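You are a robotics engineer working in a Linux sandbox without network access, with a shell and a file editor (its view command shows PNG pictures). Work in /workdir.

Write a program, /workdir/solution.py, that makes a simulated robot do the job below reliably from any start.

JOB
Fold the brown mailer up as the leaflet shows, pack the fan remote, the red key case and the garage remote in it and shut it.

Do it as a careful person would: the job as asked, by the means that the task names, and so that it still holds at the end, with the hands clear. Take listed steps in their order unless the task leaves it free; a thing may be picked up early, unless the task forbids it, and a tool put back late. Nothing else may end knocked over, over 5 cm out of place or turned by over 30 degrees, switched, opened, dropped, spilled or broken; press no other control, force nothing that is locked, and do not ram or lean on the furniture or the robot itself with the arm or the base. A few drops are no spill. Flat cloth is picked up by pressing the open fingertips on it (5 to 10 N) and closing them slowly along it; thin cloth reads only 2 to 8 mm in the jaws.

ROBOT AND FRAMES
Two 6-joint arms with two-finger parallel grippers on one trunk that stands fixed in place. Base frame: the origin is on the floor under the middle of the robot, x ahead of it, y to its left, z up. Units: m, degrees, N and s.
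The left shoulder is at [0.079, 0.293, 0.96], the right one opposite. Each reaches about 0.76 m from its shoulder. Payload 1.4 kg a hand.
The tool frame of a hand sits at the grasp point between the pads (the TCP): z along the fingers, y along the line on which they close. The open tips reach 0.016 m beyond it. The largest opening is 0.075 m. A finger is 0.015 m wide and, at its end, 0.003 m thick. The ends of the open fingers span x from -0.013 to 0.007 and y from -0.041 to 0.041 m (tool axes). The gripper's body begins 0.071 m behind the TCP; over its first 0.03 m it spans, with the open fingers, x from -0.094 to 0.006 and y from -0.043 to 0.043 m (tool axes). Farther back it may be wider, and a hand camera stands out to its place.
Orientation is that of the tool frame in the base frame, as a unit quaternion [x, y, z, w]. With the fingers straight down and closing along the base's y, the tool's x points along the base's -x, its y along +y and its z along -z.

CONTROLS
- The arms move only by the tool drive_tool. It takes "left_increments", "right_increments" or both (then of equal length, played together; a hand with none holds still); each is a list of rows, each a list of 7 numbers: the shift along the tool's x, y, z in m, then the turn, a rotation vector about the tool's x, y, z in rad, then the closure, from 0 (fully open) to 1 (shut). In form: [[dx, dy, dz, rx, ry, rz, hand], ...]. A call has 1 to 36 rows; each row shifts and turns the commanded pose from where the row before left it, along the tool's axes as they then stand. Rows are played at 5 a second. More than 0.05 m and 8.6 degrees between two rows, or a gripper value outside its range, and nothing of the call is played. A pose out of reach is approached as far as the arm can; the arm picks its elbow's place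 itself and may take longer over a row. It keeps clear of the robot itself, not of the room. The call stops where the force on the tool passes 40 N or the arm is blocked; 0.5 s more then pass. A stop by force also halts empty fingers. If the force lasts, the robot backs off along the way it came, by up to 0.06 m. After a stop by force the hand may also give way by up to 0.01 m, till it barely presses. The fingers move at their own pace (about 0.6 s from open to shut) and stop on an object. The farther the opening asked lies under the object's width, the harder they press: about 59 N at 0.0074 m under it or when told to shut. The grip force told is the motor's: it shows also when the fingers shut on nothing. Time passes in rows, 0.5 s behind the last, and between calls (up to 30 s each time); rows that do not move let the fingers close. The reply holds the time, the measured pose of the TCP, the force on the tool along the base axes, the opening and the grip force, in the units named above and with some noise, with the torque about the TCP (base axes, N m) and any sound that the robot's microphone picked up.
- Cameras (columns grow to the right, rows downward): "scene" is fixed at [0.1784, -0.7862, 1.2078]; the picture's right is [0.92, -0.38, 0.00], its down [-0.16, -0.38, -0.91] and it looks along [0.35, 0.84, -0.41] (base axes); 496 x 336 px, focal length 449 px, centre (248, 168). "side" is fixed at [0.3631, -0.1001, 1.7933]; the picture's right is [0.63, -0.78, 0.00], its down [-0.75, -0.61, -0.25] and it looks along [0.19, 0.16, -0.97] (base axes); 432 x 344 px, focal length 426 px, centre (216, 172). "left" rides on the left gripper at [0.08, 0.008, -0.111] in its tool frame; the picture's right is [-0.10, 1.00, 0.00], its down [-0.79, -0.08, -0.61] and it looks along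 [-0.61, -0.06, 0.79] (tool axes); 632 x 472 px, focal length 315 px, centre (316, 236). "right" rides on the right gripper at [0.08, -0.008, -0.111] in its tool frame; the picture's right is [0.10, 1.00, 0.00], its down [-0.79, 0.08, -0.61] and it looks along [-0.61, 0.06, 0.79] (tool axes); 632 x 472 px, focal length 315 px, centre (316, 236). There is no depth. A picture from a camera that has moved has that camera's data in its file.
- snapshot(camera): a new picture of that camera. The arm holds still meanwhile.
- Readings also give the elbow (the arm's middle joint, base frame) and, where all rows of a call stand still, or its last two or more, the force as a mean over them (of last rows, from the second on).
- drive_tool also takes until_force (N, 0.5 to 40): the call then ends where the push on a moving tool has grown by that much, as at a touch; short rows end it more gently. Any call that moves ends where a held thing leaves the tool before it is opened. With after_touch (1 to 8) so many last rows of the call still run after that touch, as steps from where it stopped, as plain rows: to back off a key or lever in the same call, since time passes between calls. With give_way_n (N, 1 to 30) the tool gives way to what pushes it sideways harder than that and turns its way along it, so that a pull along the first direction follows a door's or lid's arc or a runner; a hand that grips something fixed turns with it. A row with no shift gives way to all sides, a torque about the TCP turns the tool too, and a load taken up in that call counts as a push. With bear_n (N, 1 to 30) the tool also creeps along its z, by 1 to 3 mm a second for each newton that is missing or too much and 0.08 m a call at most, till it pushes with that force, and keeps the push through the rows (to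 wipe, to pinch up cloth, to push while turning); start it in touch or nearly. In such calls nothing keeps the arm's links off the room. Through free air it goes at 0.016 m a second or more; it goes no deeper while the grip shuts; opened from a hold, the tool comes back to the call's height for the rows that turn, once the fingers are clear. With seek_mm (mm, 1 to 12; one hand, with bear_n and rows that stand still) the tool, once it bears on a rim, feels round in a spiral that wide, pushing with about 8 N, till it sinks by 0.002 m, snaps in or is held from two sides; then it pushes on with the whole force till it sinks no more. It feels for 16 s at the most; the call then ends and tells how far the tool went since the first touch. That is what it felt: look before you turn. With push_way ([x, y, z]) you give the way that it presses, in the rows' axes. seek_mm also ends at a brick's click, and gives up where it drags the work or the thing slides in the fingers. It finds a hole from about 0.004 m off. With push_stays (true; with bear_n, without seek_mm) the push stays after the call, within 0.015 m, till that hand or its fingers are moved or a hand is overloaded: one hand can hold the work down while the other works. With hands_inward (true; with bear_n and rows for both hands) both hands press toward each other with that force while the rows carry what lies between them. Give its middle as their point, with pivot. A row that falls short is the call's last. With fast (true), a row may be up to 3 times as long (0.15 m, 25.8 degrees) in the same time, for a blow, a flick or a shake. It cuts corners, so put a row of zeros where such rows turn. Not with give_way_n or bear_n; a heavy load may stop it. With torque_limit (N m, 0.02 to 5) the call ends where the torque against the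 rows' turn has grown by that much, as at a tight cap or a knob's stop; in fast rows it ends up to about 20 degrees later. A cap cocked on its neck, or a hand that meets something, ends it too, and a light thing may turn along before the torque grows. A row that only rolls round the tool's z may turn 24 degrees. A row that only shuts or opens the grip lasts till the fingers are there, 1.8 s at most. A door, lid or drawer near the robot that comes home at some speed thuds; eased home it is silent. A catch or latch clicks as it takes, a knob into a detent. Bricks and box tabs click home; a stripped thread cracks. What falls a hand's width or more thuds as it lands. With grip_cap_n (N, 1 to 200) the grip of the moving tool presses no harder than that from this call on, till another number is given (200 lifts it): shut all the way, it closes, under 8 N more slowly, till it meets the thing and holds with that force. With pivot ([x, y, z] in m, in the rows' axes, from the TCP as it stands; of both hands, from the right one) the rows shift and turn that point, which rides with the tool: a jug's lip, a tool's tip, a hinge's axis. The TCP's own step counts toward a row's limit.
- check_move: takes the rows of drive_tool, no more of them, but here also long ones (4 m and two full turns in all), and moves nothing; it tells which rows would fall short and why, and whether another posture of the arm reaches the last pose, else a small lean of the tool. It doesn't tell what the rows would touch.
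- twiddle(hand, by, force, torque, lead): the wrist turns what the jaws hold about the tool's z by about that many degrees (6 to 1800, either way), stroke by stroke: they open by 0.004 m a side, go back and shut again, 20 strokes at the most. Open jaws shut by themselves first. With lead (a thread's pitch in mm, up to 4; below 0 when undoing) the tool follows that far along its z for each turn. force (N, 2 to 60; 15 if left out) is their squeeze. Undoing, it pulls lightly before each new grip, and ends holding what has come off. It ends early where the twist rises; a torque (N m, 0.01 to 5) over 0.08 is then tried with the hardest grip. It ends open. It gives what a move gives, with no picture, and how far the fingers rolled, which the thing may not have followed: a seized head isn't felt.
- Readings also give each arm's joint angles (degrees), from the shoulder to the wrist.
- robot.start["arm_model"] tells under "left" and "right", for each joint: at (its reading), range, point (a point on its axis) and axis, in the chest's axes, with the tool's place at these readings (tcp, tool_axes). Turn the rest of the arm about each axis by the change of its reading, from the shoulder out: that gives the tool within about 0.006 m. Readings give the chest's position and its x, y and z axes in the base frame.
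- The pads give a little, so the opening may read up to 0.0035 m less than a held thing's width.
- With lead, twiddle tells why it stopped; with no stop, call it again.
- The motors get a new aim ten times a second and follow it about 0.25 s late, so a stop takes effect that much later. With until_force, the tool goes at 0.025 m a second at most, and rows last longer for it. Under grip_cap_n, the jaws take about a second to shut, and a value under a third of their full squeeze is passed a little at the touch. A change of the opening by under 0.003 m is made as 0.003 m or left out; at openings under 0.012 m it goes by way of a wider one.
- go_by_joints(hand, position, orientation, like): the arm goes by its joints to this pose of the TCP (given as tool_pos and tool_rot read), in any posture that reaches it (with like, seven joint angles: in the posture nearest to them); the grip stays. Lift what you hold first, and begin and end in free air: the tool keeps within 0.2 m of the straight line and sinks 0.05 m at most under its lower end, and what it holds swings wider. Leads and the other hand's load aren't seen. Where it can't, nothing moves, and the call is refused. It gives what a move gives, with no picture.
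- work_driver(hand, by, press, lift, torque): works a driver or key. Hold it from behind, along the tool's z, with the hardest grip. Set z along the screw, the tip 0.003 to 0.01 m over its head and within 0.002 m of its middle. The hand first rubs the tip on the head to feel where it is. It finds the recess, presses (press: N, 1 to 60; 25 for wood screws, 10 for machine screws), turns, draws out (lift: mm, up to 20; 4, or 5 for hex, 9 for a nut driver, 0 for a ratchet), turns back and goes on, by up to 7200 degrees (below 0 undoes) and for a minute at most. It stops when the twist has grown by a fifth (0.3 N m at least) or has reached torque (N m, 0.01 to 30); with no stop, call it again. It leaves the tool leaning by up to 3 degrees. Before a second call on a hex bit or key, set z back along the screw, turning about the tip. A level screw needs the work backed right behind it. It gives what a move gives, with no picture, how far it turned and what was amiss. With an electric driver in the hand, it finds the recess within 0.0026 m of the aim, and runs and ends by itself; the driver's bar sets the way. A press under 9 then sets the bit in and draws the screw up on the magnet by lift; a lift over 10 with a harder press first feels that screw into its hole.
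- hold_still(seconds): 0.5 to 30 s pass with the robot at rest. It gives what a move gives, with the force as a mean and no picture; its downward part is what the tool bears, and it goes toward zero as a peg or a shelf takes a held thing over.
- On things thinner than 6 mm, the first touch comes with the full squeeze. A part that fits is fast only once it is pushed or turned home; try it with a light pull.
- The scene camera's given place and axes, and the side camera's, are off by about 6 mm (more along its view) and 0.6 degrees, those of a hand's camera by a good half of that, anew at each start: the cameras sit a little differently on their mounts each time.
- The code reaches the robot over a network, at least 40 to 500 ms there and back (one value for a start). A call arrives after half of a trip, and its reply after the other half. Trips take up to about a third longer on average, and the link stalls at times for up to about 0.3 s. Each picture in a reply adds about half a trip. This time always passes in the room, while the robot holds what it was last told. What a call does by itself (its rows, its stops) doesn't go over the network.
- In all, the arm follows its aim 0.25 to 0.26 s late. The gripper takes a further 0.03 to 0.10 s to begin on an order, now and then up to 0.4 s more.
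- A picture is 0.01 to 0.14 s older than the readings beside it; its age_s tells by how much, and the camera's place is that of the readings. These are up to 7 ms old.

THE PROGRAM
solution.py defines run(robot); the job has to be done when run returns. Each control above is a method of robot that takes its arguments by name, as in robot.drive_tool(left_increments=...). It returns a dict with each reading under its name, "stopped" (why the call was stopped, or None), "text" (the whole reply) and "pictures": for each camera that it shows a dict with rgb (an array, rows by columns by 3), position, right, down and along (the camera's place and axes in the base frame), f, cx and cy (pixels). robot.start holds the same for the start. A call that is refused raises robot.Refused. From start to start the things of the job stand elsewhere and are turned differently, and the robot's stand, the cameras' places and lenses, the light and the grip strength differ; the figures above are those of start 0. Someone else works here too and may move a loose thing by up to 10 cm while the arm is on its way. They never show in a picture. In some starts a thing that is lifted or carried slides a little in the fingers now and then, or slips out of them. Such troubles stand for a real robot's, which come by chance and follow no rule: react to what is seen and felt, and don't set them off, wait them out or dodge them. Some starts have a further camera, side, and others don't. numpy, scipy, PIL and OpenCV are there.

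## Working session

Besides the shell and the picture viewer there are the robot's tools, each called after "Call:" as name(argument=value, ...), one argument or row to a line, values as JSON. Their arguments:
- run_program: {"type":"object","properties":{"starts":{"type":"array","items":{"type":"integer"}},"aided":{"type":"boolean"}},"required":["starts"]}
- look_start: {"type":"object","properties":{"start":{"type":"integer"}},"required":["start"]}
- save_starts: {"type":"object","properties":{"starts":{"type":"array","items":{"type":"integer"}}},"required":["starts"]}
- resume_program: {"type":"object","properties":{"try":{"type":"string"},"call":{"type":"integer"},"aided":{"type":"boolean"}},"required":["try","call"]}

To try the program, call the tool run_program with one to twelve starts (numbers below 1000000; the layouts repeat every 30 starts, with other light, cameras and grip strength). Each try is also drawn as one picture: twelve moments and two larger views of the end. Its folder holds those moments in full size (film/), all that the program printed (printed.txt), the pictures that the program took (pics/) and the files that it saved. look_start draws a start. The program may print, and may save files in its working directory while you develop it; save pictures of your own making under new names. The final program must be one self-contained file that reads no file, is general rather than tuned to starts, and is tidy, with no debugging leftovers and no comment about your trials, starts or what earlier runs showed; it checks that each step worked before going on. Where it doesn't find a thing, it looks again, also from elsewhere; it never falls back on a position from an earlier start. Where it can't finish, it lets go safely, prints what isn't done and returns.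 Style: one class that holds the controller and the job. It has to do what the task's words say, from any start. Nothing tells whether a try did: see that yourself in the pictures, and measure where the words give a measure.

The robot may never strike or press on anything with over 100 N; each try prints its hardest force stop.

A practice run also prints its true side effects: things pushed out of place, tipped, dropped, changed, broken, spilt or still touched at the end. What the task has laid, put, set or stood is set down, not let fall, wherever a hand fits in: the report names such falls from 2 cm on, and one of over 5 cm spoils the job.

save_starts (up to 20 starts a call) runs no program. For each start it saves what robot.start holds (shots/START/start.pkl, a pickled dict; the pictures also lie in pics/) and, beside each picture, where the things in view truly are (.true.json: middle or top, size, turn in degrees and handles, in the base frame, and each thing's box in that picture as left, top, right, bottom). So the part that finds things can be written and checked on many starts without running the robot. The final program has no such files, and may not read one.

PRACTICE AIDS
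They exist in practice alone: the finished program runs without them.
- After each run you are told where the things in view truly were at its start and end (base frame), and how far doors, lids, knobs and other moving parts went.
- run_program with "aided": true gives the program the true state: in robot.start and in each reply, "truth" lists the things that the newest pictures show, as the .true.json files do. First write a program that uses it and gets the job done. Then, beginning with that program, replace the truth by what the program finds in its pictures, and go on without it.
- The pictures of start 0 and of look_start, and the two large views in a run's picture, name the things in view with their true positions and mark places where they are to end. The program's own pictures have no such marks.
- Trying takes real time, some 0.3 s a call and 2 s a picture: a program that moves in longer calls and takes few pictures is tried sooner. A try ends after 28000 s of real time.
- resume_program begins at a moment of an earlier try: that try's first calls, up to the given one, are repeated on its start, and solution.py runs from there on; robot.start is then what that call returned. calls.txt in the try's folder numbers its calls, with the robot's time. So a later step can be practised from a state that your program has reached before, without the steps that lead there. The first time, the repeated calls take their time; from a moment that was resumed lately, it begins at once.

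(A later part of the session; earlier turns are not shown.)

```bash
cd /workdir && cat job.py
```

```text
from prep import *

CARRIAGE = np.array([5.0, 0.0, -62.0])
ROLL = ('outer', 'top', 'inner')
EARS = ('front ear', 'back ear')


class Job(Prep):
    def __init__(self, robot):
        super().__init__(robot)
        self.taken_from, self.packed, self.filled = {}, [], np.zeros(FLOOR.shape[:2], bool)
        self.tries, self.attempt, self.outcomes = Counter(), 0, []
        self.brace_angle = 90.5

    # ---- holding the mailer ---------------------------------------------------------------------

    def hold_floor(self, side, x=0.0, y=25.0, hand=facing(0, 30), press=20.0, width=50.0):
        self.travel({side: self.at((x, side * y, 130), hand, width)}, grip_cap_n=200)
        self.confirm()
        self.move({side: self.at((x, side * y, 15), hand, width)})
        self.move({side: [self.at((x, side * y, 1), hand, width), self.at((x, side * y, 2), hand, width, -press * UP)]}, step=6)

    def withdraw(self, side, by=90.0):
        self.move({side: [raised(self.aim[side], 0), raised(self.aim[side], by)]})

    def hold_wall(self, side):
        def aim(height, width, press=0.0):
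            return self.at((-4, side * 89.7, height), facing(0, 51), width, -press * UP, point=TIP)

        self.travel({side: [self.at((-30, side * 170, 130), facing(0, 45), 40, point=TIP), aim(100, 40)]}, grip_cap_n=200)
        self.confirm()
        self.move({side: aim(46, 40)}, step=12)
        self.settle(side)
        self.move({side: [aim(46, 0)] * 6 + [aim(46, 0, 8)]}, grip_cap_n=22)
        if not 6 < self.read_width(side) < 16:
            raise RuntimeError('the fingers missed the side wall')

    def let_go(self, side):
        aim = raised(self.aim[side], 0)
        self.move({side: [aim] + [aim._replace(width=34)] * 3 + [raised(aim._replace(width=34), 65)]}, step=12)
        self.travel({side: self.at((-30, side * 200, 130), facing(0, 45), 40, point=TIP)})

    def shift(self):
        """Take the mailer by its front wall and slide it back to its site."""
        def aim(box, side, width):
            angle = self.angles['front']
            tip = apply(folded({'front': angle})['front'], (-98, side * 26, CARD / 2))
            return aim_in(box, tip, ry(angle - 90) @ facing(-90 * side, 27), width, point=TIP)

        side = next((side for side in (RIGHT, LEFT) if self.within_reach(side, [aim(self.box, side, 30)])), RIGHT)
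        start, end = aim(self.box, side, 30), aim(self.site, side, 0)
        self.travel({side: [raised(backed(start, 45), 50), backed(start, 45)]}, grip_cap_n=200)
        self.confirm()
        self.move({side: start}, step=10)
        self.settle(side)
        self.move({side: [start._replace(width=0)] * 6}, grip_cap_n=25)
        self.move({side: end}, step=8, swing=3)
        self.settle(side)
        self.move({side: [end._replace(width=30)] * 3 + [backed(end._replace(width=30), 50)]}, step=12)
        self.box = self.site

    # ---- folding --------------------------------------------------------------------------------

    def pinch_up(self, side, hand, crease, outward, length, angle, end, ahead=18):
        """Take a panel between its crease and its edge and tip it up about the crease."""
        crease, outward = np.array([*crease, 0.0]), np.array([*outward, 0.0])
        axis, finger, press = np.cross(outward, UP), -np.sign(hand[:, 1] @ outward), 20.0
        tilt = max((-2.5, -4.0, -2.5, -1.0, -5.5)[self.attempt % 5], angle - ahead)
        span = length * np.cos(np.radians(angle - tilt))
        wide, snug = OPEN if tilt < 0 else span + 11, span - 3.5

        def inner(inside, height, tilt, width, force=0.0):
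            return self.at(crease - inside * outward + height * UP, turn(axis, tilt) @ hand, width, -force * UP, finger)

        def landed(width, height, force=0.0):
            aim = inner(8 - (wide - width) / 2 if tilt < 0 else 5, height + 2, tilt, width, force)
            return aim._replace(point=aim.point - [0, finger * 14 * (tilt < 0), 0])

        self.travel({side: [raised(backed(landed(wide, 7), 30), 55), backed(landed(wide, 7), 30)]}, grip_cap_n=200)
        self.confirm()
        self.move({side: landed(wide, 7)}, step=12)
        self.settle(side)
        self.move({side: [landed(wide, -1), landed(wide, 0.5, press)]}, step=4)
        self.move({side: [landed(width, 0.5, press) for width in (*np.linspace(wide, snug, 4)[1:], snug, snug)]})
        self.move({side: [landed(snug, 0.5, press)._replace(width=span - 18)] * 4}, grip_cap_n=11)
        width = self.read_width(side)
        inside = (crease - self.where(side, inner(0, 0, tilt, width).point)) @ outward
        self.move({side: [inner(inside, 2, t, width, press)._replace(width=span - 18) for t in (tilt, end)]}, swing=3)
        self.wait(3)
        self.peek(f'pinch w {width:.1f} inside {inside:.1f} -> {self.read_width(side):.1f}')
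        rest, opened = max(tilt, 0.65 * (end - 12)), min(OPEN, width + 12)
        self.move({side: inner(inside, 2, rest, width, press / 2)._replace(width=span - 18)}, swing=3)
        self.move({side: [inner(inside, 2, rest, width, 4)._replace(width=opened)] * 3}, grip_cap_n=200)
        self.move({side: inner(inside, 2, rest, width)._replace(width=opened)})
        self.move({side: [backed(self.aim[side], 35), raised(backed(self.aim[side], 35), 35)]})

    def lift_back(self):
        angle, self.outcomes = self.angles['back'], [{'back': 18}]
        self.pinch_up(RIGHT, facing(90), (59, -115), (1, 0), 60, angle, np.clip(angle + 36, 28, 52), ahead=6)

    def raise_back(self):
        """Slip the lower finger under the wing and the lid, and swing them up with it."""
        def aim(angle, force=0.0):
            along, tilt, dip, width = (np.interp(angle, [24, 60, 100], values)
                                       for values in ((178, 156, 138), (105, 85, 68), (15, 10, 2), (72, 50, 30)))
            pose, hand = folded({'back': angle})['lid'], ry(98 - angle) @ facing(90, tilt) @ rx(dip)
            return self.at(apply(pose, (along, -64, -1.5)), hand, width, force * pose[:3, 2], -1)

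        def under(out):
            hand = ry(78) @ facing(90, 105) @ rx(15)
            return self.at((186 - out / 4, -out, 16), hand, 72, finger=-1)

        start, self.outcomes = self.angles['back'], [{'back': 58}]
        self.travel({RIGHT: raised(under(170), 90)})
        self.hold_floor(LEFT, -38, 50, facing(-45, 42), 16, 40)
        self.move({RIGHT: under(170)})
        self.settle(RIGHT)
        self.move({RIGHT: [under(85)] + [aim(angle, angle / 32) for angle in np.linspace(start, 118, 14)]}, step=14)
        self.wait(7)
        self.peek('back')
        self.move({RIGHT: [aim(angle, max(0, angle - 65) / 16) for angle in np.linspace(110, 50, 7)] + [backed(aim(48), 100)]})
        self.withdraw(RIGHT, 60)
        self.withdraw(LEFT)

    def lift_front(self):
        angle, self.outcomes = self.angles['front'], [{'front': 18}]
        tilt, end = (0, 30) if angle < 5 else (25, 40)
        self.pinch_up(RIGHT, facing(90, tilt), (-59, -50), (-1, 0), 63, angle, end)

    def raise_front(self):
        """Hook a finger under the front wall's edge and, once the wall has passed it, push on its outer face."""
        def aim(angle, force=0.0):
            hand, pose = ry(-np.interp(angle, [70, 110], [20, 0])) @ facing(90, 30), folded({'front': angle})['front']
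            normal, way = pose[:3, 2], hand @ UP
            way = way - max(0.0, way @ normal) * (normal - pose[:3, 0])
            tip = apply(pose, (-122, -66, CARD / 2)) - CARD * normal + 13 * way / np.linalg.norm(way)
            return self.at(tip, hand, OPEN, force * normal, 1)

        first, self.outcomes = self.angles['front'], [{'front': 62}]
        start = aim(first)._replace(pose=frame(position=self.box[:3, :3] @ (-15, 0, 0)) @ aim(first).pose)
        self.travel({RIGHT: raised(start, 60)})
        self.hold_floor(LEFT, 10, 35, facing(-90, 35))
        self.move({RIGHT: start})
        self.move({RIGHT: [aim(angle, angle / 20) for angle in np.linspace(first, 114, 16)]}, step=12)
        self.wait(6)
        self.peek('front')
        self.move({RIGHT: [aim(angle, max(0, angle - 70) / 8) for angle in np.linspace(114, 50, 8)]}, step=12)
        self.withdraw(RIGHT)
        self.withdraw(LEFT)

    def fold_ears(self, side):
        """Push the ears of one side round with the shut fingers."""
        hand, ears = facing(-90 * side, 52), [(ear, side) for ear in EARS if self.angles[ear, side] < 80]
        self.outcomes = [dict.fromkeys(ears, 86), dict.fromkeys(ears, 40)]
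        self.travel({side: self.at((-30, side * 220, 130), facing(-60 * side, 40))})
        self.hold_floor(-side)
        for ear in ears:
            wall = PANELS[ear][0]
            way, end = (1, 157) if wall == 'back' else (-1, 152)

            def aim(angle, force=0.0):
                pose = folded({wall: self.angles[wall], ear: angle})[ear]
                return self.at(apply(pose, (way * 87, side * 128, -4)), hand, 0, force * pose[:3, 2], point=TIP)

            start = self.at((way * 112, side * 128, 26), hand, point=TIP)
            self.move({side: [raised(backed(start, 60), 50), backed(start, 60), start]})
            self.move({side: [aim(angle, angle / 60) for angle in np.linspace(0, end, 11)]}, step=12)
            self.wait(5)
            self.peek('ear')
            self.move({side: [aim(130, 1.2), aim(105, 0.4), aim(80), backed(aim(80), 60)]})
        self.withdraw(-side, 120)

    def lift_side(self, side):
        angle, self.outcomes = sum(self.angles[name, side] for name in ROLL), [{('inner', side): 18}]
        self.pinch_up(side, facing(0, 23), (-12, side * 163.2), (0, side), 60, angle, 41)

    def raise_side(self, side):
        """Get under a side's lifted edge with the shut fingers and swing the side up."""
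        hand, (outer, top, inner) = rx(-48 * side) @ facing(0, 20), (self.angles[name, side] for name in ROLL)

        def aim(angle, push=0.0, off=0.0):
            pose = folded({('outer', side): angle, ('top', side): top, ('inner', side): inner + 6 + angle / 9})['inner', side]
            tip = apply(pose, (0, side * np.interp(angle, [45, 90], [205, 192]), -1.5 - off))
            return self.at(np.maximum(tip, (-99, -300, 10)), hand, 0, push * pose[:3, 2], -side)

        self.outcomes = [{('outer', side): 54, ('inner', side): inner + 3}]
        start, under = (self.at((0, side * out, 10), hand, finger=-side) for out in (238, 213))
        self.travel({side: raised(start, 100)})
        self.hold_floor(-side)
        self.move({side: start})
        self.settle(side)
        self.move({side: [under] + [aim(angle, min(1.6, angle / 20)) for angle in np.linspace(outer + 4, 101, 13)]}, step=9)
        self.wait(5)
        self.peek('side')
        self.move({side: [aim(80, 0.8), aim(65), aim(48), aim(45, 0, 15), backed(aim(45, 0, 15), 30)]})
        self.withdraw(-side, 120)

    def brace(self):
        """Stand the front and back walls upright and leave the left hand holding both by their left ears.

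        It grips the back ear and lays its fingers down on the front ear, while the right hand holds the front wall.
        """
        def wall(angle, width=0.0, press=0.0):
            tip = apply(folded({'front': angle})['front'], (-95, -26, CARD / 2))
            return self.at(tip, ry(angle - 90) @ facing(90, 27), width, -press * UP, point=TIP)

        def ear(angle, bend, width=0.0, press=0.0):
            name = 'back ear', LEFT
            move = folded({'back': angle, name: bend})[name] @ inverse(folded({'back': upright, name: 90})[name])
            aim = self.at(apply(move, (31, 90, 31)), move[:3, :3] @ facing(0, 55), width, -press * UP, point=TIP)
            return aim._replace(point=np.array([5.0, 0.0, -28.0]))

        front, back, bend, upright = self.angles['front'], self.angles['back'], self.angles['back ear', LEFT], self.brace_angle
        starts = {LEFT: ear(back, bend, 30), RIGHT: wall(front, 30)}
        self.travel({side: [raised(backed(aim, 45), 50), backed(aim, 45)] for side, aim in starts.items()}, grip_cap_n=200)
        self.confirm()
        self.move(starts, step=10)
        for side in SIDES:
            self.settle(side)
        self.move({side: [aim._replace(width=0)] * 6 for side, aim in starts.items()}, grip_cap_n=25)
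        self.peek(f'grips {self.read_width(1):.1f} {self.read_width(-1):.1f}')
        if not all(1 < self.read_width(side) < 6 for side in SIDES):
            raise RuntimeError('the fingers missed the front wall or the back ear')
        shares = np.linspace(0, 1, 8)
        self.move({RIGHT: [wall(front + t * (88 - front), 0, 4 + 6 * t) for t in shares]}, step=6, swing=4)
        self.move({LEFT: [ear(back + t * (upright - 2 - back), bend + t * (90 - bend), 0, 2 * t) for t in shares]}, step=6, swing=4)
        self.move({LEFT: ear(upright - 1, 90, 0, 16)})
        self.move({RIGHT: [wall(88), wall(88, 30), wall(88, 30), backed(wall(88, 30), 50), raised(backed(wall(88, 30), 50), 60)]})
        self.travel({RIGHT: self.at((-20, -210, 170), rx(40) @ facing(0, 35), 50)})
        self.angles['back ear', LEFT] = 90
        self.look({'front': 88, 'back': 87}, {'front': 60, 'back': 87})
        self.brace_angle = np.clip(upright + 0.8 * (87 - self.angles['back']), 84, 97)
        if self.angles['front'] < 75 or not 82.5 - self.attempt < self.angles['back'] < 91 + self.attempt / 2:
            self.unbrace()
            raise RuntimeError('the front and back walls do not stand upright')

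    def unbrace(self):
        opened = raised(self.aim[LEFT], 1)._replace(width=24)
        self.move({LEFT: [raised(self.aim[LEFT], 0)] + [opened] * 4 + [raised(backed(opened, 20), 15), raised(backed(opened, 40), 70)]}, step=12)

    def roll(self, side):
        """Roll an inner wall over its ears with one finger, while the other holds the outer wall up."""
        def aim(outer, top, inner, share=1.0, off=0.0):
            pose, total = folded(dict(zip([(name, side) for name in ROLL], (outer, top, inner))))['inner', side], outer + top + inner
            tip = apply(pose, (27, side * np.interp(total, [120, 255], [191, 210]), -1.5 - off))
            lean = np.interp(total, [120, 150, 180, 210, 240, 260], [55, 50, 32, 16, 4, -3])
            width = (94.7 - side * tip[1]) / np.cos(np.radians(lean)) + np.interp(total, [120, 170], [30, 0])
            force = share * np.array([0, -2 * side, -np.interp(total, [90, 140], [0, 3])])
            return self.at(tip, rx(-lean * side) @ facing(0, 44), np.interp(total, [95, 125], [34, width]), force, -side)

        def cupped(outer, push=0.0, off=0.0):
            pose = folded({('outer', side): outer})['outer', side]
            return self.at(apply(pose, (27, side * 143, -1.5 - off)), rx(-min(55, 115 - outer) * side) @ facing(0, 44),
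                           OPEN, push * pose[:3, 2], side)

        outer, top, inner = (self.angles[name, side] for name in ROLL)
        if top + inner < 85:
            outside, way = aim(outer, top, inner, 0, 14), [aim(angle, top, inner + 5, 0.6) for angle in np.linspace(outer, 90, 5)]
< truncated lines 259-268 >
...lean / 3), height), rx(-lean * side) @ facing(0, 45), width,
                           (0, -side * press / 7, -press), point=CARRIAGE)

        clicks = self.clicks
        for gap in (9.9, 11.0, 9.4):
            self.move({side: [astride(72, self.read_width(side) + 4, 3, -6)] * 2}, swing=4)
            self.move({side: [astride(72, 0, 6, -8)] * 8}, grip_cap_n=45)
            self.peek(f'squeezed {self.hands(side)}')
            if not 7 < self.read_width(side) < 20:
                break
            self.move({side: [astride(72, 0, 2, -2), astride(72, 15, 2, -2), astride(69, 15, 3)]}, swing=5)
            self.move({side: [astride(69, gap, 3)] * 4})
            most = 35
            for press, width in ((16, gap), (23, gap), (30, gap), (35, gap), (30, 14), (30, 0), (30, 14), (35, 10.3)):
                press = min(press, most)
                self.move({side: [astride(67, self.aim[side].width, press)] + [astride(67, width, press)] * 6})
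                self.peek(f'press {press} {self.hands(side)}')
                if self.clicks > clicks:
                    break
                if np.linalg.norm(self.reading[HAND[side] + '_force']) > 31:
                    most = press
            if self.clicks > clicks:
                self.move({side: [astride(66, 18, press, 4)] * 14})
                self.peek(f'seated {self.hands(side)}')
                break
        self.move({side: [astride(72, self.read_width(side))] + [astride(76, OPEN)] * 4})
        self.move({side: [backed(astride(102, OPEN, lean=10), 40), backed(astride(142, OPEN, lean=25), 60)]})

    def roll_side(self, side):
        self.outcomes = [dict.fromkeys(self.held_by(side), 90), {('outer', side): 54, ('top', side): 40, ('inner', side): 72}]
        if side == RIGHT:
            self.brace()
        else:
            self.travel({LEFT: self.at((-20, 210, 170), rx(-40) @ facing(0, 35), 50)})
            self.hold_wall(RIGHT)
        self.roll(side)
        self.latch(side)
        if side == RIGHT:
            self.unbrace()
        else:
            self.let_go(RIGHT)

    @staticmethod
    def held_by(side):
        """The creases that a side's tabs hold square."""
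        return ['front', 'back'] + [(name, side) for name in ROLL + EARS]

    # ---- packing --------------------------------------------------------------------------------

    def slot(self, side, name):
        """Where across the mailer a thing goes, and how high: beside those that are in, or else on them."""
        taken, half = FLOOR[0, self.filled.mean(0) > 0.3, 1], THINGS[name][1] // 2
        places = side * np.r_[50, -50, 48:-50:-2]
        room = np.abs(taken - places[:, None]).min(1, initial=half + 7)
        return (places[room.argmax()], CARD) if room.max() > half - 2 else (0, CARD + 17)

    def pack(self, name):
        """Carry a thing low to the mailer, see how it sits in the fingers and set it down inside."""
        grip = next((grip for grip in self.grips(name, PACKING_TILTS) if grip[0] * apply(inverse(self.box), grip[1][:3, 3])[1] > 0), None)
        if grip is None:
            return self.put_aside(name)
        side, pose, hand = grip
        self.pick(name, side, pose, hand)
        x, y, _ = self.where(side)
        way = [frame(position=(-5, side * 190, height)) for height in (26, 84)]
        if x > 0 and side * y < 190:
            way.insert(0, frame(self.box[:3, :3].T @ pose[:3, :3], (x, side * 190, 26)))
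        self.carry(side, [self.way_to(self.box @ stop, hand, 0)[2] for stop in way])
        held = self.true_pose(side) @ inverse(self.way_to(np.eye(4), hand, 0)[2].pose)
        seen, found = self.find(name, [self.view(HAND[side])], held, 27)
        slid = np.clip((inverse(held) @ seen)[0, 3], -25, 25) if found > 12 else 0
        self.tell(f'held {name} {found:.0f} {(inverse(held) @ seen)[:2, 3]} {heading_of(inverse(held) @ seen):.0f}')
        y, z = self.slot(side, name)
        lean = np.clip(y / 5, -10, 10)
        aim = self.at((2 - slid, y, z + 5 + abs(lean) / 3), rx(lean) @ hand)
        self.carry(side, [raised(aim, 84 - z)])
        self.set_down(side, aim)
        self.things[name] = self.box @ frame(position=(2, y, z))

    def inside(self, pose):
        x, y, _ = apply(inverse(self.box), pose[:3, 3])
        return bool(abs(x) < 45 and abs(y) < 75)

    def check_packed(self, name):
        """See whether the mailer's contents have grown and, if not, where on the table the thing is."""
        with suppress(RuntimeError):
            self.travel({RIGHT: self.at((-40, -5, 150), facing(0, 5), OPEN)})
        before, self.filled = self.filled, contents(self.view(HAND[RIGHT]), self.box)
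        self.tell(f'inbox {name} {self.filled.sum()} ' + ''.join('.#'[int(v)] for v in self.filled.mean(0)[::4] > 0.3), name)
        self.park()
        if self.filled.sum() < before.sum() + 1300:
            with suppress(*[RuntimeError] * self.inside(self.things[name])):
                self.locate(name)
            if not self.inside(self.things[name]):
                return
        self.packed.append(name)

    # ---- shutting -------------------------------------------------------------------------------

    def bend_flap(self):
        """Grip the tuck flap and bend it as far as the wrist goes."""
        def aim(angle, width=0.0):
            move = folded({'back': 90, 'lid': lid - angle / 6, 'flap': angle})['flap'] @ inverse(folded({'back': 90})['flap'])
            return self.at(apply(move, (59, -40, 207)), move[:3, :3] @ facing(90, 40), width, point=TIP)

        lid, first = self.angles['lid'], self.angles['flap']
        start, self.outcomes = aim(first, 50), [{'flap': 49}]
        self.hold_wall(LEFT)
        self.travel({RIGHT: backed(start, 70)}, grip_cap_n=200)
        self.move({RIGHT: start}, step=12)
        self.move({RIGHT: [start._replace(width=0)] * 6}, grip_cap_n=25)
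        self.move({RIGHT: [aim(angle) for angle in np.linspace(first, 90, 12)]}, swing=5)
        self.wait(6)
        self.peek(f'bent {self.read_width(RIGHT):.1f}')
        self.move({RIGHT: [aim(70), aim(54), aim(54, 30), aim(54, 30), backed(aim(54, 30), 60)]}, swing=5)
        self.let_go(LEFT)

    def crease_flap(self):
        """Pinch the bent flap toward the lid, well past square, since it springs back."""
        def aim(angle, force=0.0, off=0.0):
            pose = folded({'back': 90, 'flap': angle})['flap']
            tip = apply(pose, (272.5, -25, -1.5 - off))
            width = min(OPEN, 60 - tip[0] + np.interp(angle, [70, 110], [20, 0]))
            return self.at(tip, facing(90, 35), width, force * pose[:3, 2], 1)

        first, self.outcomes = self.angles['flap'], [{'flap': 87}]
        self.hold_wall(LEFT)
        self.travel({RIGHT: [self.at((10, -170, 240), facing(90, 35), OPEN), raised(aim(first, 0, 12), 30)]}, grip_cap_n=20)
        self.move({RIGHT: aim(first, 0, 12)})
        self.move({RIGHT: [aim(angle, 4) for angle in np.linspace(first, 143, 10)]}, step=6)
        self.wait(6)
        self.peek(f'flap {self.read_width(RIGHT):.1f}')
        self.move({RIGHT: [aim(115, 1.5), aim(95), aim(85, 0, 8), raised(aim(85, 0, 8), 50)]})
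        self.travel({RIGHT: self.at((0, -200, 230), facing(90, 35), OPEN)})
        self.let_go(LEFT)

    def crease_wing(self, side):
        """Sweep a wing round with one finger and pinch it toward the lid."""
        name = 'wing', side

        def aim(angle, force=0.0, off=0.0):
            give = force * np.interp(angle, [0, 30, 60, 100], [3, 7, 6, 0])
            pose = folded({'back': 90, name: angle})[name]
            tip = apply(pose, (177, side * np.interp(angle, [60, 120], [122, 116]), -2.5 - off)) - (give, 0, 0)
            width = min(60, 60 - tip[0] + np.interp(angle, [60, 110], [30, 0]))
            way = pose[:3, 2] - (0, (side == LEFT) * side * np.interp(angle, [5, 30, 80, 110], [0, 1, 1, 0]), 0)
            return self.at(tip, facing(-90 * side, np.interp(angle, [0, 100], [56, 69])), width, force * way, -side)

        first, self.outcomes = self.angles[name], [{name: 89}]
        self.hold_wall(-side)
        self.travel({side: [self.at((10, side * 220, 200), facing(-90 * side, 50), 50), backed(aim(first, 0, 16), 50)]}, grip_cap_n=20)
        self.move({side: aim(first, 0, 16)})
        self.move({side: [aim(angle, 2) for angle in np.linspace(first, 152, 17)]}, step=8)
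        self.wait(6)
        self.peek(f'wing {self.read_width(side):.1f}')
        self.move({side: [aim(125, 1), aim(105), aim(85, 0, 8), backed(aim(85, 0, 8), 70)]})
        self.let_go(-side)

    def seat_walls(self):
        """Press both side walls into their slots once more, since holding them lifts them a little."""
        def aim(side, height, press=0.0):
            return self.at((-27, side * 86, height), facing(-90 * side, 66), 0, -press * UP, point=(5, 0, -6))

        self.travel({side: [backed(aim(side, 110), 60), aim(side, 90)] for side in SIDES}, grip_cap_n=200)
        self.confirm()
        self.move({side: [aim(side, 66)] + [aim(side, 66, 15)] * 8 + [aim(side, 66), aim(side, 90)] for side in SIDES}, step=6)
        self.travel({side: backed(aim(side, 110), 60) for side in SIDES})

    def shut_lid(self):
        """Steer the lid down with the flap pinched to it till the flap is in, then press it home."""
        def inward(lid):
            return folded({'back': 90, 'lid': lid})['lid'][:3, 2]

        def steer(lid, push=0.0, flap=116.0, off=0.0, loose=0.0):
            poses, pitch = folded({'back': 90, 'lid': lid, 'flap': flap}), ry(-0.55 * lid)
            tip = apply(poses['flap'], (264.5, -10, -1.5 - off))
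            width = (apply(poses['lid'], (200, 0, 0)) - tip) @ inward(lid) / (pitch[:, 0] @ inward(lid)) - 1.5
            force = push * inward(lid) - (not off) * poses['lid'][:3, 0]
            return self.at(tip, pitch @ facing(90, 35), width + loose, force, 1)

        def press(lid, force):
            pose = folded({'back': 90, 'lid': lid})['lid']
            return self.at(apply(pose, (216, -10, 0)), facing(90, 35), 50, force * inward(lid), -1)

        self.outcomes = [{'lid': 89, 'flap': 90}, {'lid': 54, 'flap': 75}]
        push, lid = 0.0, min(60, self.angles['lid'])
        start = steer(lid, 0, self.angles['flap'], 12, 16)
        self.travel({RIGHT: [self.at((10, -170, 240), facing(90, 35), 50), raised(start, 40)]}, grip_cap_n=20)
        self.confirm()
        self.move({RIGHT: start})
        self.move({RIGHT: steer(lid)}, step=5)
        for goal in [goal for goal in (12, 24, 36, 48, 58, 66, 72, 72) if goal > lid]:
            self.move({RIGHT: [steer(angle, push + (angle - lid) / 30) for angle in np.linspace(lid, goal, 4)[1:]]}, step=7)
            push, lid = push + (goal - lid) / 30 + 0.8 * self.lag(RIGHT, inward(goal))[1], goal
            self.peek(f'lid {goal} push {push:.1f} w {self.read_width(RIGHT):.1f}', goal > 50)
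        self.move({RIGHT: press(73, push)}, step=7)
        self.move({RIGHT: [press(lid, push + 1) for lid in (80, 85, 90)] + [press(90, 12)] * 3}, step=5)
        self.wait(6)
        self.peek('pressed')
        self.withdraw(RIGHT)

    # ---- the job --------------------------------------------------------------------------------

    def next_step(self):
        """The first step that is not done yet, with its arguments; None when all are."""
        angles = self.angles
        if angles['lid'] > 84:
            return None
        flat, formed = angles['back'] < 8 and not self.tries['lift_back',], ('outer', LEFT) in self.locked
        if angles['front'] > 36:
            self.site = frame(position=np.maximum(self.site[:3, 3], (410, -99, 0)))
        distance, turned = offset_between(self.site, self.box)
        astray = distance > (8 if flat else 28) or abs(turned) > (2.5 if flat else 7) or abs(self.box[0, 3] - self.site[0, 3]) > 17
        if astray or not formed:
            for name in self.in_the_way():
                return 'put_aside', name
        if astray:
            return ('drag',) if angles['front'] < 36 else ('shift',)
        for wall in ('back', 'front'):
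            if angles[wall] < 36:
                return (('lift_' if angles[wall] < (17 if wall == 'back' else 14) else 'raise_') + wall,)
        for side in SIDES:
            if min(angles[ear, side] for ear in EARS) < 78 and angles['outer', side] < 30:
                return 'fold_ears', side
        lying = [side for side in (RIGHT, LEFT) if angles['outer', side] < 33]
        for side in lying:
            if sum(angles[name, side] for name in ROLL) < 10:
                return 'lift_side', side
        if lying:
            return 'raise_side', lying[0]
        for side in (RIGHT, LEFT):
            if ('outer', side) not in self.locked:
                return 'roll_side', side
        for name in THINGS:
            if name not in self.packed:
                return 'pack', name
        if angles['flap'] < 78 and angles['lid'] < 30:
            return ('bend_flap',) if angles['flap'] < 35 else ('crease_flap',)
        for side in (RIGHT, LEFT):
            if angles['wing', side] < 80 and angles['lid'] < 30:
                return 'crease_wing', side
        return ('shut_lid',) if self.tries['seat_walls',] else ('seat_walls',)

    def take_step(self, step, *arguments):
        """Do a step, clear the view and see what came of it."""
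        before, self.outcomes = dict(self.angles), []
        try:
            getattr(self, step)(*arguments)
        except RuntimeError as trouble:
            print(f'{step}: {trouble}')
            self.retreat()
        self.park()
        self.angles = before
        quality = self.look(*self.outcomes, {name: before[name] for outcome in self.outcomes for name in outcome})
        if step == 'roll_side' and self.angles['outer', arguments[0]] > 80 and quality > 120:
            self.locked.update(self.held_by(*arguments))
            self.angles.update(dict.fromkeys(self.locked, 90.0))
        if step == 'put_aside':
            self.locate(*arguments)
        if step == 'pack':
            self.check_packed(*arguments)

    def work(self):
        while step := self.next_step():
            self.attempt = self.tries[step]
            self.tries[step] += 1
            if self.attempt == (24 if step[0] in ('drag', 'shift') else 12):
                raise RuntimeError(f'{step[0]} did not succeed')
            self.take_step(*step)

    def perform(self):
        try:
            self.survey()
            self.site = self.choose_site()
            self.work()
            print('The mailer is folded, packed and shut.')
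        except RuntimeError as trouble:
            self.retreat()
            self.park()
            left = ['folding the mailer'] * (('outer', LEFT) not in self.locked)
            left += [f'packing the {name}' for name in THINGS if name not in self.packed] + ['shutting the lid']
            print(f'Stopped, since {trouble}. Not done: {", ".join(left)}.')
```

```bash
cd /workdir && cat core.py
```

```text
"""Fold a roll-end mailer, pack three things in it and shut it.

Lengths are in millimetres and angles in degrees unless a name says otherwise.
The box frame has its origin under the middle of the mailer's floor, x toward
the lid, y to the left and z up. A side is +1 (left) or -1 (right); it names
both a hand and a half of the mailer.
"""
import re
from collections import Counter, namedtuple
from contextlib import suppress
from itertools import islice

import cv2
import numpy as np
from scipy.optimize import least_squares
from scipy.spatial.transform import Rotation

LEFT, RIGHT = 1, -1
SIDES = (LEFT, RIGHT)
HAND = {LEFT: 'left', RIGHT: 'right'}
TABLE = 740.0
CARD = 3.0
OPEN = 75.0
UP = np.array([0.0, 0.0, 1.0])
TIP = np.array([-3.0, 0.0, 16.0])
TIP_HALF = 5.5
JOINTS = [0, 1, 3, 4, 5, 6]
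STRAIGHTEST_ELBOW = 26.0
FRICTION = np.radians([0.3, 0.7, 0.6, 0.35, 0.38, 0.38])
STIFFNESS = np.array([80e3, 80e3, 80e3, 10e3, 10e3, 10e3])

# Balls that hold a hand's body and camera (tool axes), their radii and the wrist's; the robot's platform (middle, half size).
HAND_BALLS = [(-44, 0, -200), (-44, 0, -120), (90, 0, -112)] + [(x, y, -80) for x in (-85, -2) for y in (-41, 41)]
RADII = np.array([30, 30, 22, 12, 12, 12, 12, 53, 50])
PLATFORM = np.array([(-40, 0, 827.5), (200, 433, 27.5)])

# A hand's aim: tool pose, jaw opening, the force it exerts and where (tool axes).
Aim = namedtuple('Aim', 'pose width force point')


def turn(axis, degrees):
    x, y, z = axis
    c, s = np.cos(np.radians(degrees)), np.sin(np.radians(degrees))
    k = 1 - c
    return np.array([[c + x * x * k, x * y * k - z * s, x * z * k + y * s],
                     [y * x * k + z * s, c + y * y * k, y * z * k - x * s],
                     [z * x * k - y * s, z * y * k + x * s, c + z * z * k]])


def rx(degrees):
    return turn((1, 0, 0), degrees)


def ry(degrees):
    return turn((0, 1, 0), degrees)


def rz(degrees):
    return turn((0, 0, 1), degrees)


def frame(rotation=np.eye(3), position=(0, 0, 0)):
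    pose = np.eye(4)
    pose[:3, :3], pose[:3, 3] = rotation, position
    return pose


def inverse(pose):
    return frame(pose[:3, :3].T, -pose[:3, :3].T @ pose[:3, 3])


def apply(pose, points):
    return np.asarray(points, float) @ pose[:3, :3].T + pose[:3, 3]


def rotvec(rotation):
    return Rotation.from_matrix(rotation).as_rotvec()


def spin(vector):
    return Rotation.from_rotvec(vector).as_matrix()


def damped(jacobian, miss):
    return np.linalg.solve(jacobian.T @ jacobian + 10 * np.eye(6), jacobian.T @ miss)


def apart(a, b):
    return np.linalg.norm(a[:3, 3] - b[:3, 3]), np.degrees(np.linalg.norm(rotvec(a[:3, :3].T @ b[:3, :3])))


def facing(heading, tilt=0.0, toward=None):
    """A hand whose back looks along `heading`, its fingers tilted from straight down toward `toward`."""
    toward = heading if toward is None else toward
    return rz(toward) @ ry(-tilt) @ rz(heading - toward) @ np.diag([-1.0, 1.0, -1.0])


def aim_in(ground, position, rotation, width=0.0, force=(0, 0, 0), finger=0, point=None):
    """An aim given in the frame `ground`: the tip of one finger (or the middle between both) at `position`."""
    if point is None:
        point = TIP + [TIP_HALF * np.clip(-5 * rotation[2, 0], -1, 1), finger * (width / 2 + 1.5), 0]
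    point = np.asarray(point, float)
    return Aim(ground @ frame(rotation, np.asarray(position, float) - rotation @ point), width,
               ground[:3, :3] @ np.asarray(force, float), point)


def raised(aim, by):
    return aim._replace(pose=frame(position=by * UP) @ aim.pose, force=np.zeros(3))


def backed(aim, by):
    return aim._replace(pose=aim.pose @ frame(position=(0, 0, -by)), force=np.zeros(3))


def between(a, b, t):
    """The aim part way from a to b; the working point goes in a straight line."""
    rotation = a.pose[:3, :3] @ spin(t * rotvec(a.pose[:3, :3].T @ b.pose[:3, :3]))
    point = a.point + t * (b.point - a.point)
    start, end = apply(a.pose, a.point), apply(b.pose, b.point)
    return Aim(frame(rotation, start + t * (end - start) - rotation @ point),
               a.width + t * (b.width - a.width), a.force + t * (b.force - a.force), point)


def cut_pattern():
    """Each panel of the flat blank: (parent, point on its crease, crease axis, outline)."""
    def whole(half):
        return half + [(x, -y) for x, y in half[::-1] if y]

    panels = {
        'floor': (None, None, None, whole([(-59, 93.2), (59, 93.2)])),
        'front': ('floor', (-59, 0), (0, 1, 0), whole([(-112.5, 0), (-115.3, 6.7), (-122, 9.5), (-122, 90), (-59, 90)])),
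        'back': ('floor', (59, 0), (0, -1, 0), whole([(59, 90), (122, 90)])),
        'lid': ('back', (122, 0), (0, -1, 0), whole([(122, 82), (236.5, 82)])),
        'flap': ('lid', (236.5, 0), (0, -1, 0), whole([(236.5, 76.5), (273, 76.5), (283, 74), (290.5, 67), (293.3, 57)])),
    }
    ear = [(63, 90), (63, 143.5), (105, 143.5), (118.5, 119), (120, 90)]
    tab = [(41, 223.3), (40, 227.3), (22, 227.3), (21, 223.3)]
    halves = {
        'front ear': ('front', 90, [(-x, y) for x, y in ear]),
        'back ear': ('back', 90, ear),
        'outer': ('floor', 93.2, [(-60.5, 93.2), (-60.5, 156.3), (60.5, 156.3), (60.5, 93.2)]),
        'top': ('outer', 156.3, [(-56.5, 156.3), (-56, 163.2), (56, 163.2), (56.5, 156.3)]),
        'inner': ('top', 163.2, [(56, 163.2), (53.5, 223.3)] + tab + [(-x, y) for x, y in tab[::-1]]
                  + [(-53.5, 223.3), (-56, 163.2)]),
        'wing': ('lid', 82, [(125, 82), (129.5, 95), (141, 110), (156, 124), (172.5, 135), (211, 135), (230, 82)]),
    }
    for side in SIDES:
        for name, (parent, crease, outline) in halves.items():
            panels[name, side] = ((parent, side) if parent in halves else parent, (0, side * crease), (side, 0, 0),
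                                  [(x, side * y) for x, y in outline])
    return panels


PANELS = cut_pattern()


def folded(angles):
    """For each panel, the move from where it lies in the flat blank to where it is at these crease angles."""
    poses = {'floor': np.eye(4)}
    for name, (parent, point, axis, _) in PANELS.items():
        if parent is not None:
            rotation, point = turn(axis, angles.get(name, 0.0)), np.array([*point, CARD / 2])
            poses[name] = poses[parent] @ frame(rotation, point - rotation @ point)
    return poses


class Core:
    def __init__(self, robot):
        self.robot, self.reading = robot, robot.start
        self.chain = {side: self.read_chain(robot.start, side) for side in SIDES}
        self.offset = {side: np.zeros(6) for side in SIDES}
        self.mount = {side: np.eye(4) for side in SIDES}
        self.box = np.eye(4)
        self.angles = {name: 0.0 for name in PANELS if name != 'floor'}
        self.command = {side: self.read_pose(side) for side in SIDES}
        self.joints, self.lead, self.aim = {}, {}, {}
        self.clicks = 0
        for side in SIDES:
            self.take_over(side)

    # ---- the arms -------------------------------------------------------------------------------

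    @staticmethod
    def read_chain(start, side):
        model, chest = start['arm_model'][HAND[side]], np.array(start['chest position'])
        axes = np.array(model['axis'])[JOINTS]
        limits = np.array(model['range'], float)[JOINTS] + (0.5, -0.5)
        limits[2, 0] = STRAIGHTEST_ELBOW
        return dict(at=np.radians(model['at'])[JOINTS], range=np.radians(limits),
                    points=1000 * (np.array(model['point'])[JOINTS] + chest),
                    axes=axes / np.linalg.norm(axes, axis=1)[:, None],
                    tool=frame(Rotation.from_matrix(np.array(model['tool_axes']).T).as_matrix(),
                               1000 * (np.array(model['tcp']) + chest)))

    def forward(self, side, joints):
        """The tool pose and the joints' points and axes of the arm as it is drawn."""
        chain, rotation, shift, points, axes = self.chain[side], np.eye(3), np.zeros(3), [], []
        for point, axis, angle in zip(chain['points'], chain['axes'], np.degrees(joints - chain['at'])):
            points.append(rotation @ point + shift)
            axes.append(rotation @ axis)
            step = turn(axis, angle)
            shift, rotation = shift + rotation @ (point - step @ point), rotation @ step
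        return frame(rotation, shift) @ chain['tool'], np.array(points), np.array(axes)

    def solve(self, side, pose, joints, low=-np.inf, high=np.inf):
        """Joint angles near `joints` for a tool pose, and by how much they miss it. At a joint's end the hand leans."""
        for _ in range(40):
            tool, points, axes = self.forward(side, joints)
            miss = np.r_[pose[:3, 3] - tool[:3, 3], 70 * rotvec(pose[:3, :3] @ tool[:3, :3].T)]
            jacobian = np.r_[np.cross(axes, tool[:3, 3] - points).T, 70 * axes.T]
            step = damped(jacobian, miss)
            step = damped(jacobian * np.where(step > 0, joints < high, joints > low), miss)
            joints = np.clip(joints + step * 0.4 / max(0.4, np.abs(step).max()), low, high)
            if np.abs(step).max() < 1e-4:
                break
        return joints, np.linalg.norm(miss)

    def read_pose(self, side):
        return frame(Rotation.from_quat(self.reading[HAND[side] + '_tool_rot']).as_matrix(),
                     1000 * np.array(self.reading[HAND[side] + '_tool_pos']))

    def read_joints(self, side):
        rough = np.radians(self.reading[HAND[side] + '_joint angles'])[JOINTS]
        return self.solve(side, self.read_pose(side), rough)[0]

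    def read_width(self, side):
        return 1000 * self.reading[HAND[side] + '_grip_width']

    def true_pose(self, side, joints=None):
        """Where the tool really is when the joints read so."""
        joints = self.read_joints(side) if joints is None else joints
        return self.mount[side] @ self.forward(side, joints + self.offset[side])[0]

    def joints_for(self, side, pose, near):
        limits = self.chain[side]['range'].T + self.offset[side]
        joints, miss = self.solve(side, inverse(self.mount[side]) @ pose, near + self.offset[side], *limits)
        return joints - self.offset[side], miss

    def take_over(self, side):
        """Go on from where the hand stands."""
        self.joints[side], self.lead[side] = self.read_joints(side), np.zeros(6)
        self.aim[side] = Aim(self.true_pose(side), min(OPEN, self.read_width(side)), np.zeros(3), TIP)

    def at(self, *place, **details):
        return aim_in(self.box, *place, **details)

    def where(self, side, point=None):
        """The hand's working point in the box frame."""
        return apply(inverse(self.box) @ self.true_pose(side), self.aim[side].point if point is None else point)

    def sample(self, paths, step, swing):
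        """Cut the hands' lists of aims into equally many short steps."""
        steps = {side: [self.aim[side]] for side in paths}
        for index in range(max(map(len, paths.values()))):
            legs = {side: (steps[side][-1], path[min(index, len(path) - 1)]) for side, path in paths.items()}
            count = 1
            for a, b in legs.values():
                distance, angle = apart(a.pose, b.pose)
                count = max(count, int(np.ceil(max(distance / step, angle / swing, np.linalg.norm(a.force - b.force) / 3))))
            for side, leg in legs.items():
                steps[side] += [between(*leg, (i + 1) / count) for i in range(count)]
        return {side: path[1:] for side, path in steps.items()}

    def rows_to(self, side, joints, width, count=1):
        """The rows that bring the commanded pose to these joint angles."""
        goal = self.forward(side, joints)[0]
        start, rows = Aim(self.command[side], 0, 0, np.zeros(3)), []
        for i in range(count):
            pose = between(start, start._replace(pose=goal), (i + 1) / count).pose
            change = inverse(self.command[side]) @ pose
            rows.append([float(v) for v in (*change[:3, 3] / 1000, *rotvec(change[:3, :3]), np.clip(1 - width / OPEN, 0, 1))])
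            self.command[side] = pose
        return rows

    def move(self, paths, step=25.0, swing=6.5, **options):
        """Lead the hands through their aims. Letting go of something does not end the move."""
        steps = self.sample({side: path if isinstance(path, list) else [path] for side, path in paths.items()}, step, swing)
        for _ in range(6):
            rows, owners = self.plan(steps)
            played = self.drive(rows, **options)
            if played == len(owners):
                return
            if 'left the tool' not in self.reading['stopped']:
                break
            steps = {side: steps.get(side, [self.aim[side]] * (owners[-1] + 1))[owners[played]:] for side in SIDES}
        raise RuntimeError(self.reading['stopped'])

    def travel(self, paths, **options):
        """Move briskly through free air."""
        self.move(paths, 45.0, 8.3, **options)

    def wait(self, seconds):
        self.reading = self.robot.hold_still(seconds=seconds)

    def balls(self, side, joints):
        """The middles of the balls that hold a hand and its wrist, and their gap to the robot's platform."""
        tool, points, _ = self.forward(side, joints)
        middles = np.r_[apply(tool, HAND_BALLS), points[3:5]]
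        return middles, (np.linalg.norm(np.maximum(np.abs(middles - PLATFORM[0]) - PLATFORM[1], 0), axis=1) - RADII).min()

    def within_reach(self, side, aims, obstacle=None):
        """Whether a hand can take these aims clear of its joints' ends, the robot's platform and the obstacle's points."""
        joints, limits = np.radians([-30 * side, 80, 70, -60, 0, 0]), self.chain[side]['range']
        for aim in aims:
            joints, miss = self.joints_for(side, aim.pose, joints)
            middles, gap = self.balls(side, joints)
            if miss > 0.5 or gap < 18 or np.minimum(joints - limits[:, 0], limits[:, 1] - joints).min() < np.radians(2):
                return False
            middles = apply(aim.pose @ inverse(self.forward(side, joints)[0]), middles)
            if obstacle is not None and (np.linalg.norm(middles[:, None] - obstacle, axis=2).min(1) - RADII).min() < 8:
                return False
        return True

    def goal_for(self, side, aim):
        """The joint angles to command for an aim, given the joints' friction and give.

        Near the robot's platform the hand is stood up a little, about its working point.
        """
        pivot = frame(position=apply(aim.pose, aim.point))
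        for lean in range(30):
            joints, miss = self.joints_for(side, pivot @ frame(ry(lean)) @ inverse(pivot) @ aim.pose, self.joints[side])
            lead = np.clip(self.lead[side] + 6 * (joints - self.joints[side]), -FRICTION, FRICTION)
            tool, points, axes = self.forward(side, joints + self.offset[side])
            torque = np.cross(axes, apply(tool, aim.point) - points) @ aim.force
            goal = np.clip(joints + lead + torque / STIFFNESS, *self.chain[side]['range'].T)
            if self.balls(side, goal)[1] > 13:
                break
        self.note_miss(side, joints, miss, lean)
        self.joints[side], self.lead[side], self.aim[side] = joints, lead, aim
        return goal

    def plan(self, steps):
        """The rows for these aims, and each row's aim."""
        rows, owners = {side: [] for side in steps}, []
        for index, aims in enumerate(zip(*steps.values())):
            goals = {side: self.goal_for(side, aim) for side, aim in zip(steps, aims)}
            self.note_step(goals)
            gaps = [apart(self.command[side], self.forward(side, goal)[0]) for side, goal in goals.items()]
            count = int(max(max(distance / 49, angle / 8.5) for distance, angle in gaps)) + 1
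            for side, goal in goals.items():
                rows[side] += self.rows_to(side, goal, self.aim[side].width, count)
            owners += [index] * count
        return rows, owners

    def note_miss(self, side, joints, miss, lean):
        pass

    def note_step(self, goals):
        pass

    def drive(self, rows, **options):
        """Play rows and tell how many of them went through. A stop leaves both hands commanded to where they are."""
        total = max(map(len, rows.values()))
        for first in range(0, total, 36):
            try:
                self.reading = self.robot.drive_tool(
                    **{HAND[side] + '_increments': part[first:first + 36] for side, part in rows.items()}, **options)
            except self.robot.Refused as refusal:
                self.relax(rows)
                raise RuntimeError(f'a move was refused: {refusal}')
            self.clicks += self.reading['text'].count('click')
            if self.reading['stopped']:
                self.command = {side: self.read_pose(side) for side in SIDES}
                for side in rows:
                    self.take_over(side)
                row = re.search(r'row (\d+)', self.reading['stopped'])
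                return min(total - 1, first + int(row.group(1)) - 1) if row else first
            if any('out of reach' in key for key in self.reading):
                self.relax(rows)
                raise RuntimeError('a pose was out of reach')
        return total

    def relax(self, sides):
        """Command the poses in which these hands stand."""
        for side in sides:
            hand = HAND[side]
            with suppress(self.robot.Refused):
                self.reading = self.robot.go_by_joints(hand=hand, position=self.reading[hand + '_tool_pos'],
                                                       orientation=self.reading[hand + '_tool_rot'], like=self.reading[hand + '_joint angles'])
            self.command[side] = self.read_pose(side)
            self.take_over(side)

    def settle(self, side, tolerance=1.5):
        """Nudge a free hand until it reads where it is meant to be."""
        for _ in range(3):
            if apart(self.true_pose(side), self.aim[side].pose)[0] < tolerance:
                return
            error = self.joints[side] - self.read_joints(side)
            lead = self.lead[side] + error
            lead = np.where(np.sign(error) * lead > FRICTION, lead, FRICTION * np.sign(error))
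            self.lead[side] = np.clip(np.where(np.abs(error) > np.radians(0.1), lead, self.lead[side]), -3 * FRICTION, 3 * FRICTION)
            goal = np.clip(self.joints[side] + self.lead[side], *self.chain[side]['range'].T)
            self.drive({side: self.rows_to(side, goal, self.aim[side].width, 2)})

    def lag(self, side, way):
        """How far the working point stays behind its aim along `way` (box frame), and the force that this takes up."""
        aim, way = self.aim[side], self.box[:3, :3] @ way
        tool, points, axes = self.forward(side, self.joints[side] + self.offset[side])
        levers = np.cross(axes, apply(tool, aim.point) - points) @ way
        behind = (apply(aim.pose, aim.point) - apply(self.true_pose(side), aim.point)) @ way
        return behind, behind / np.sum(levers ** 2 / STIFFNESS)
```

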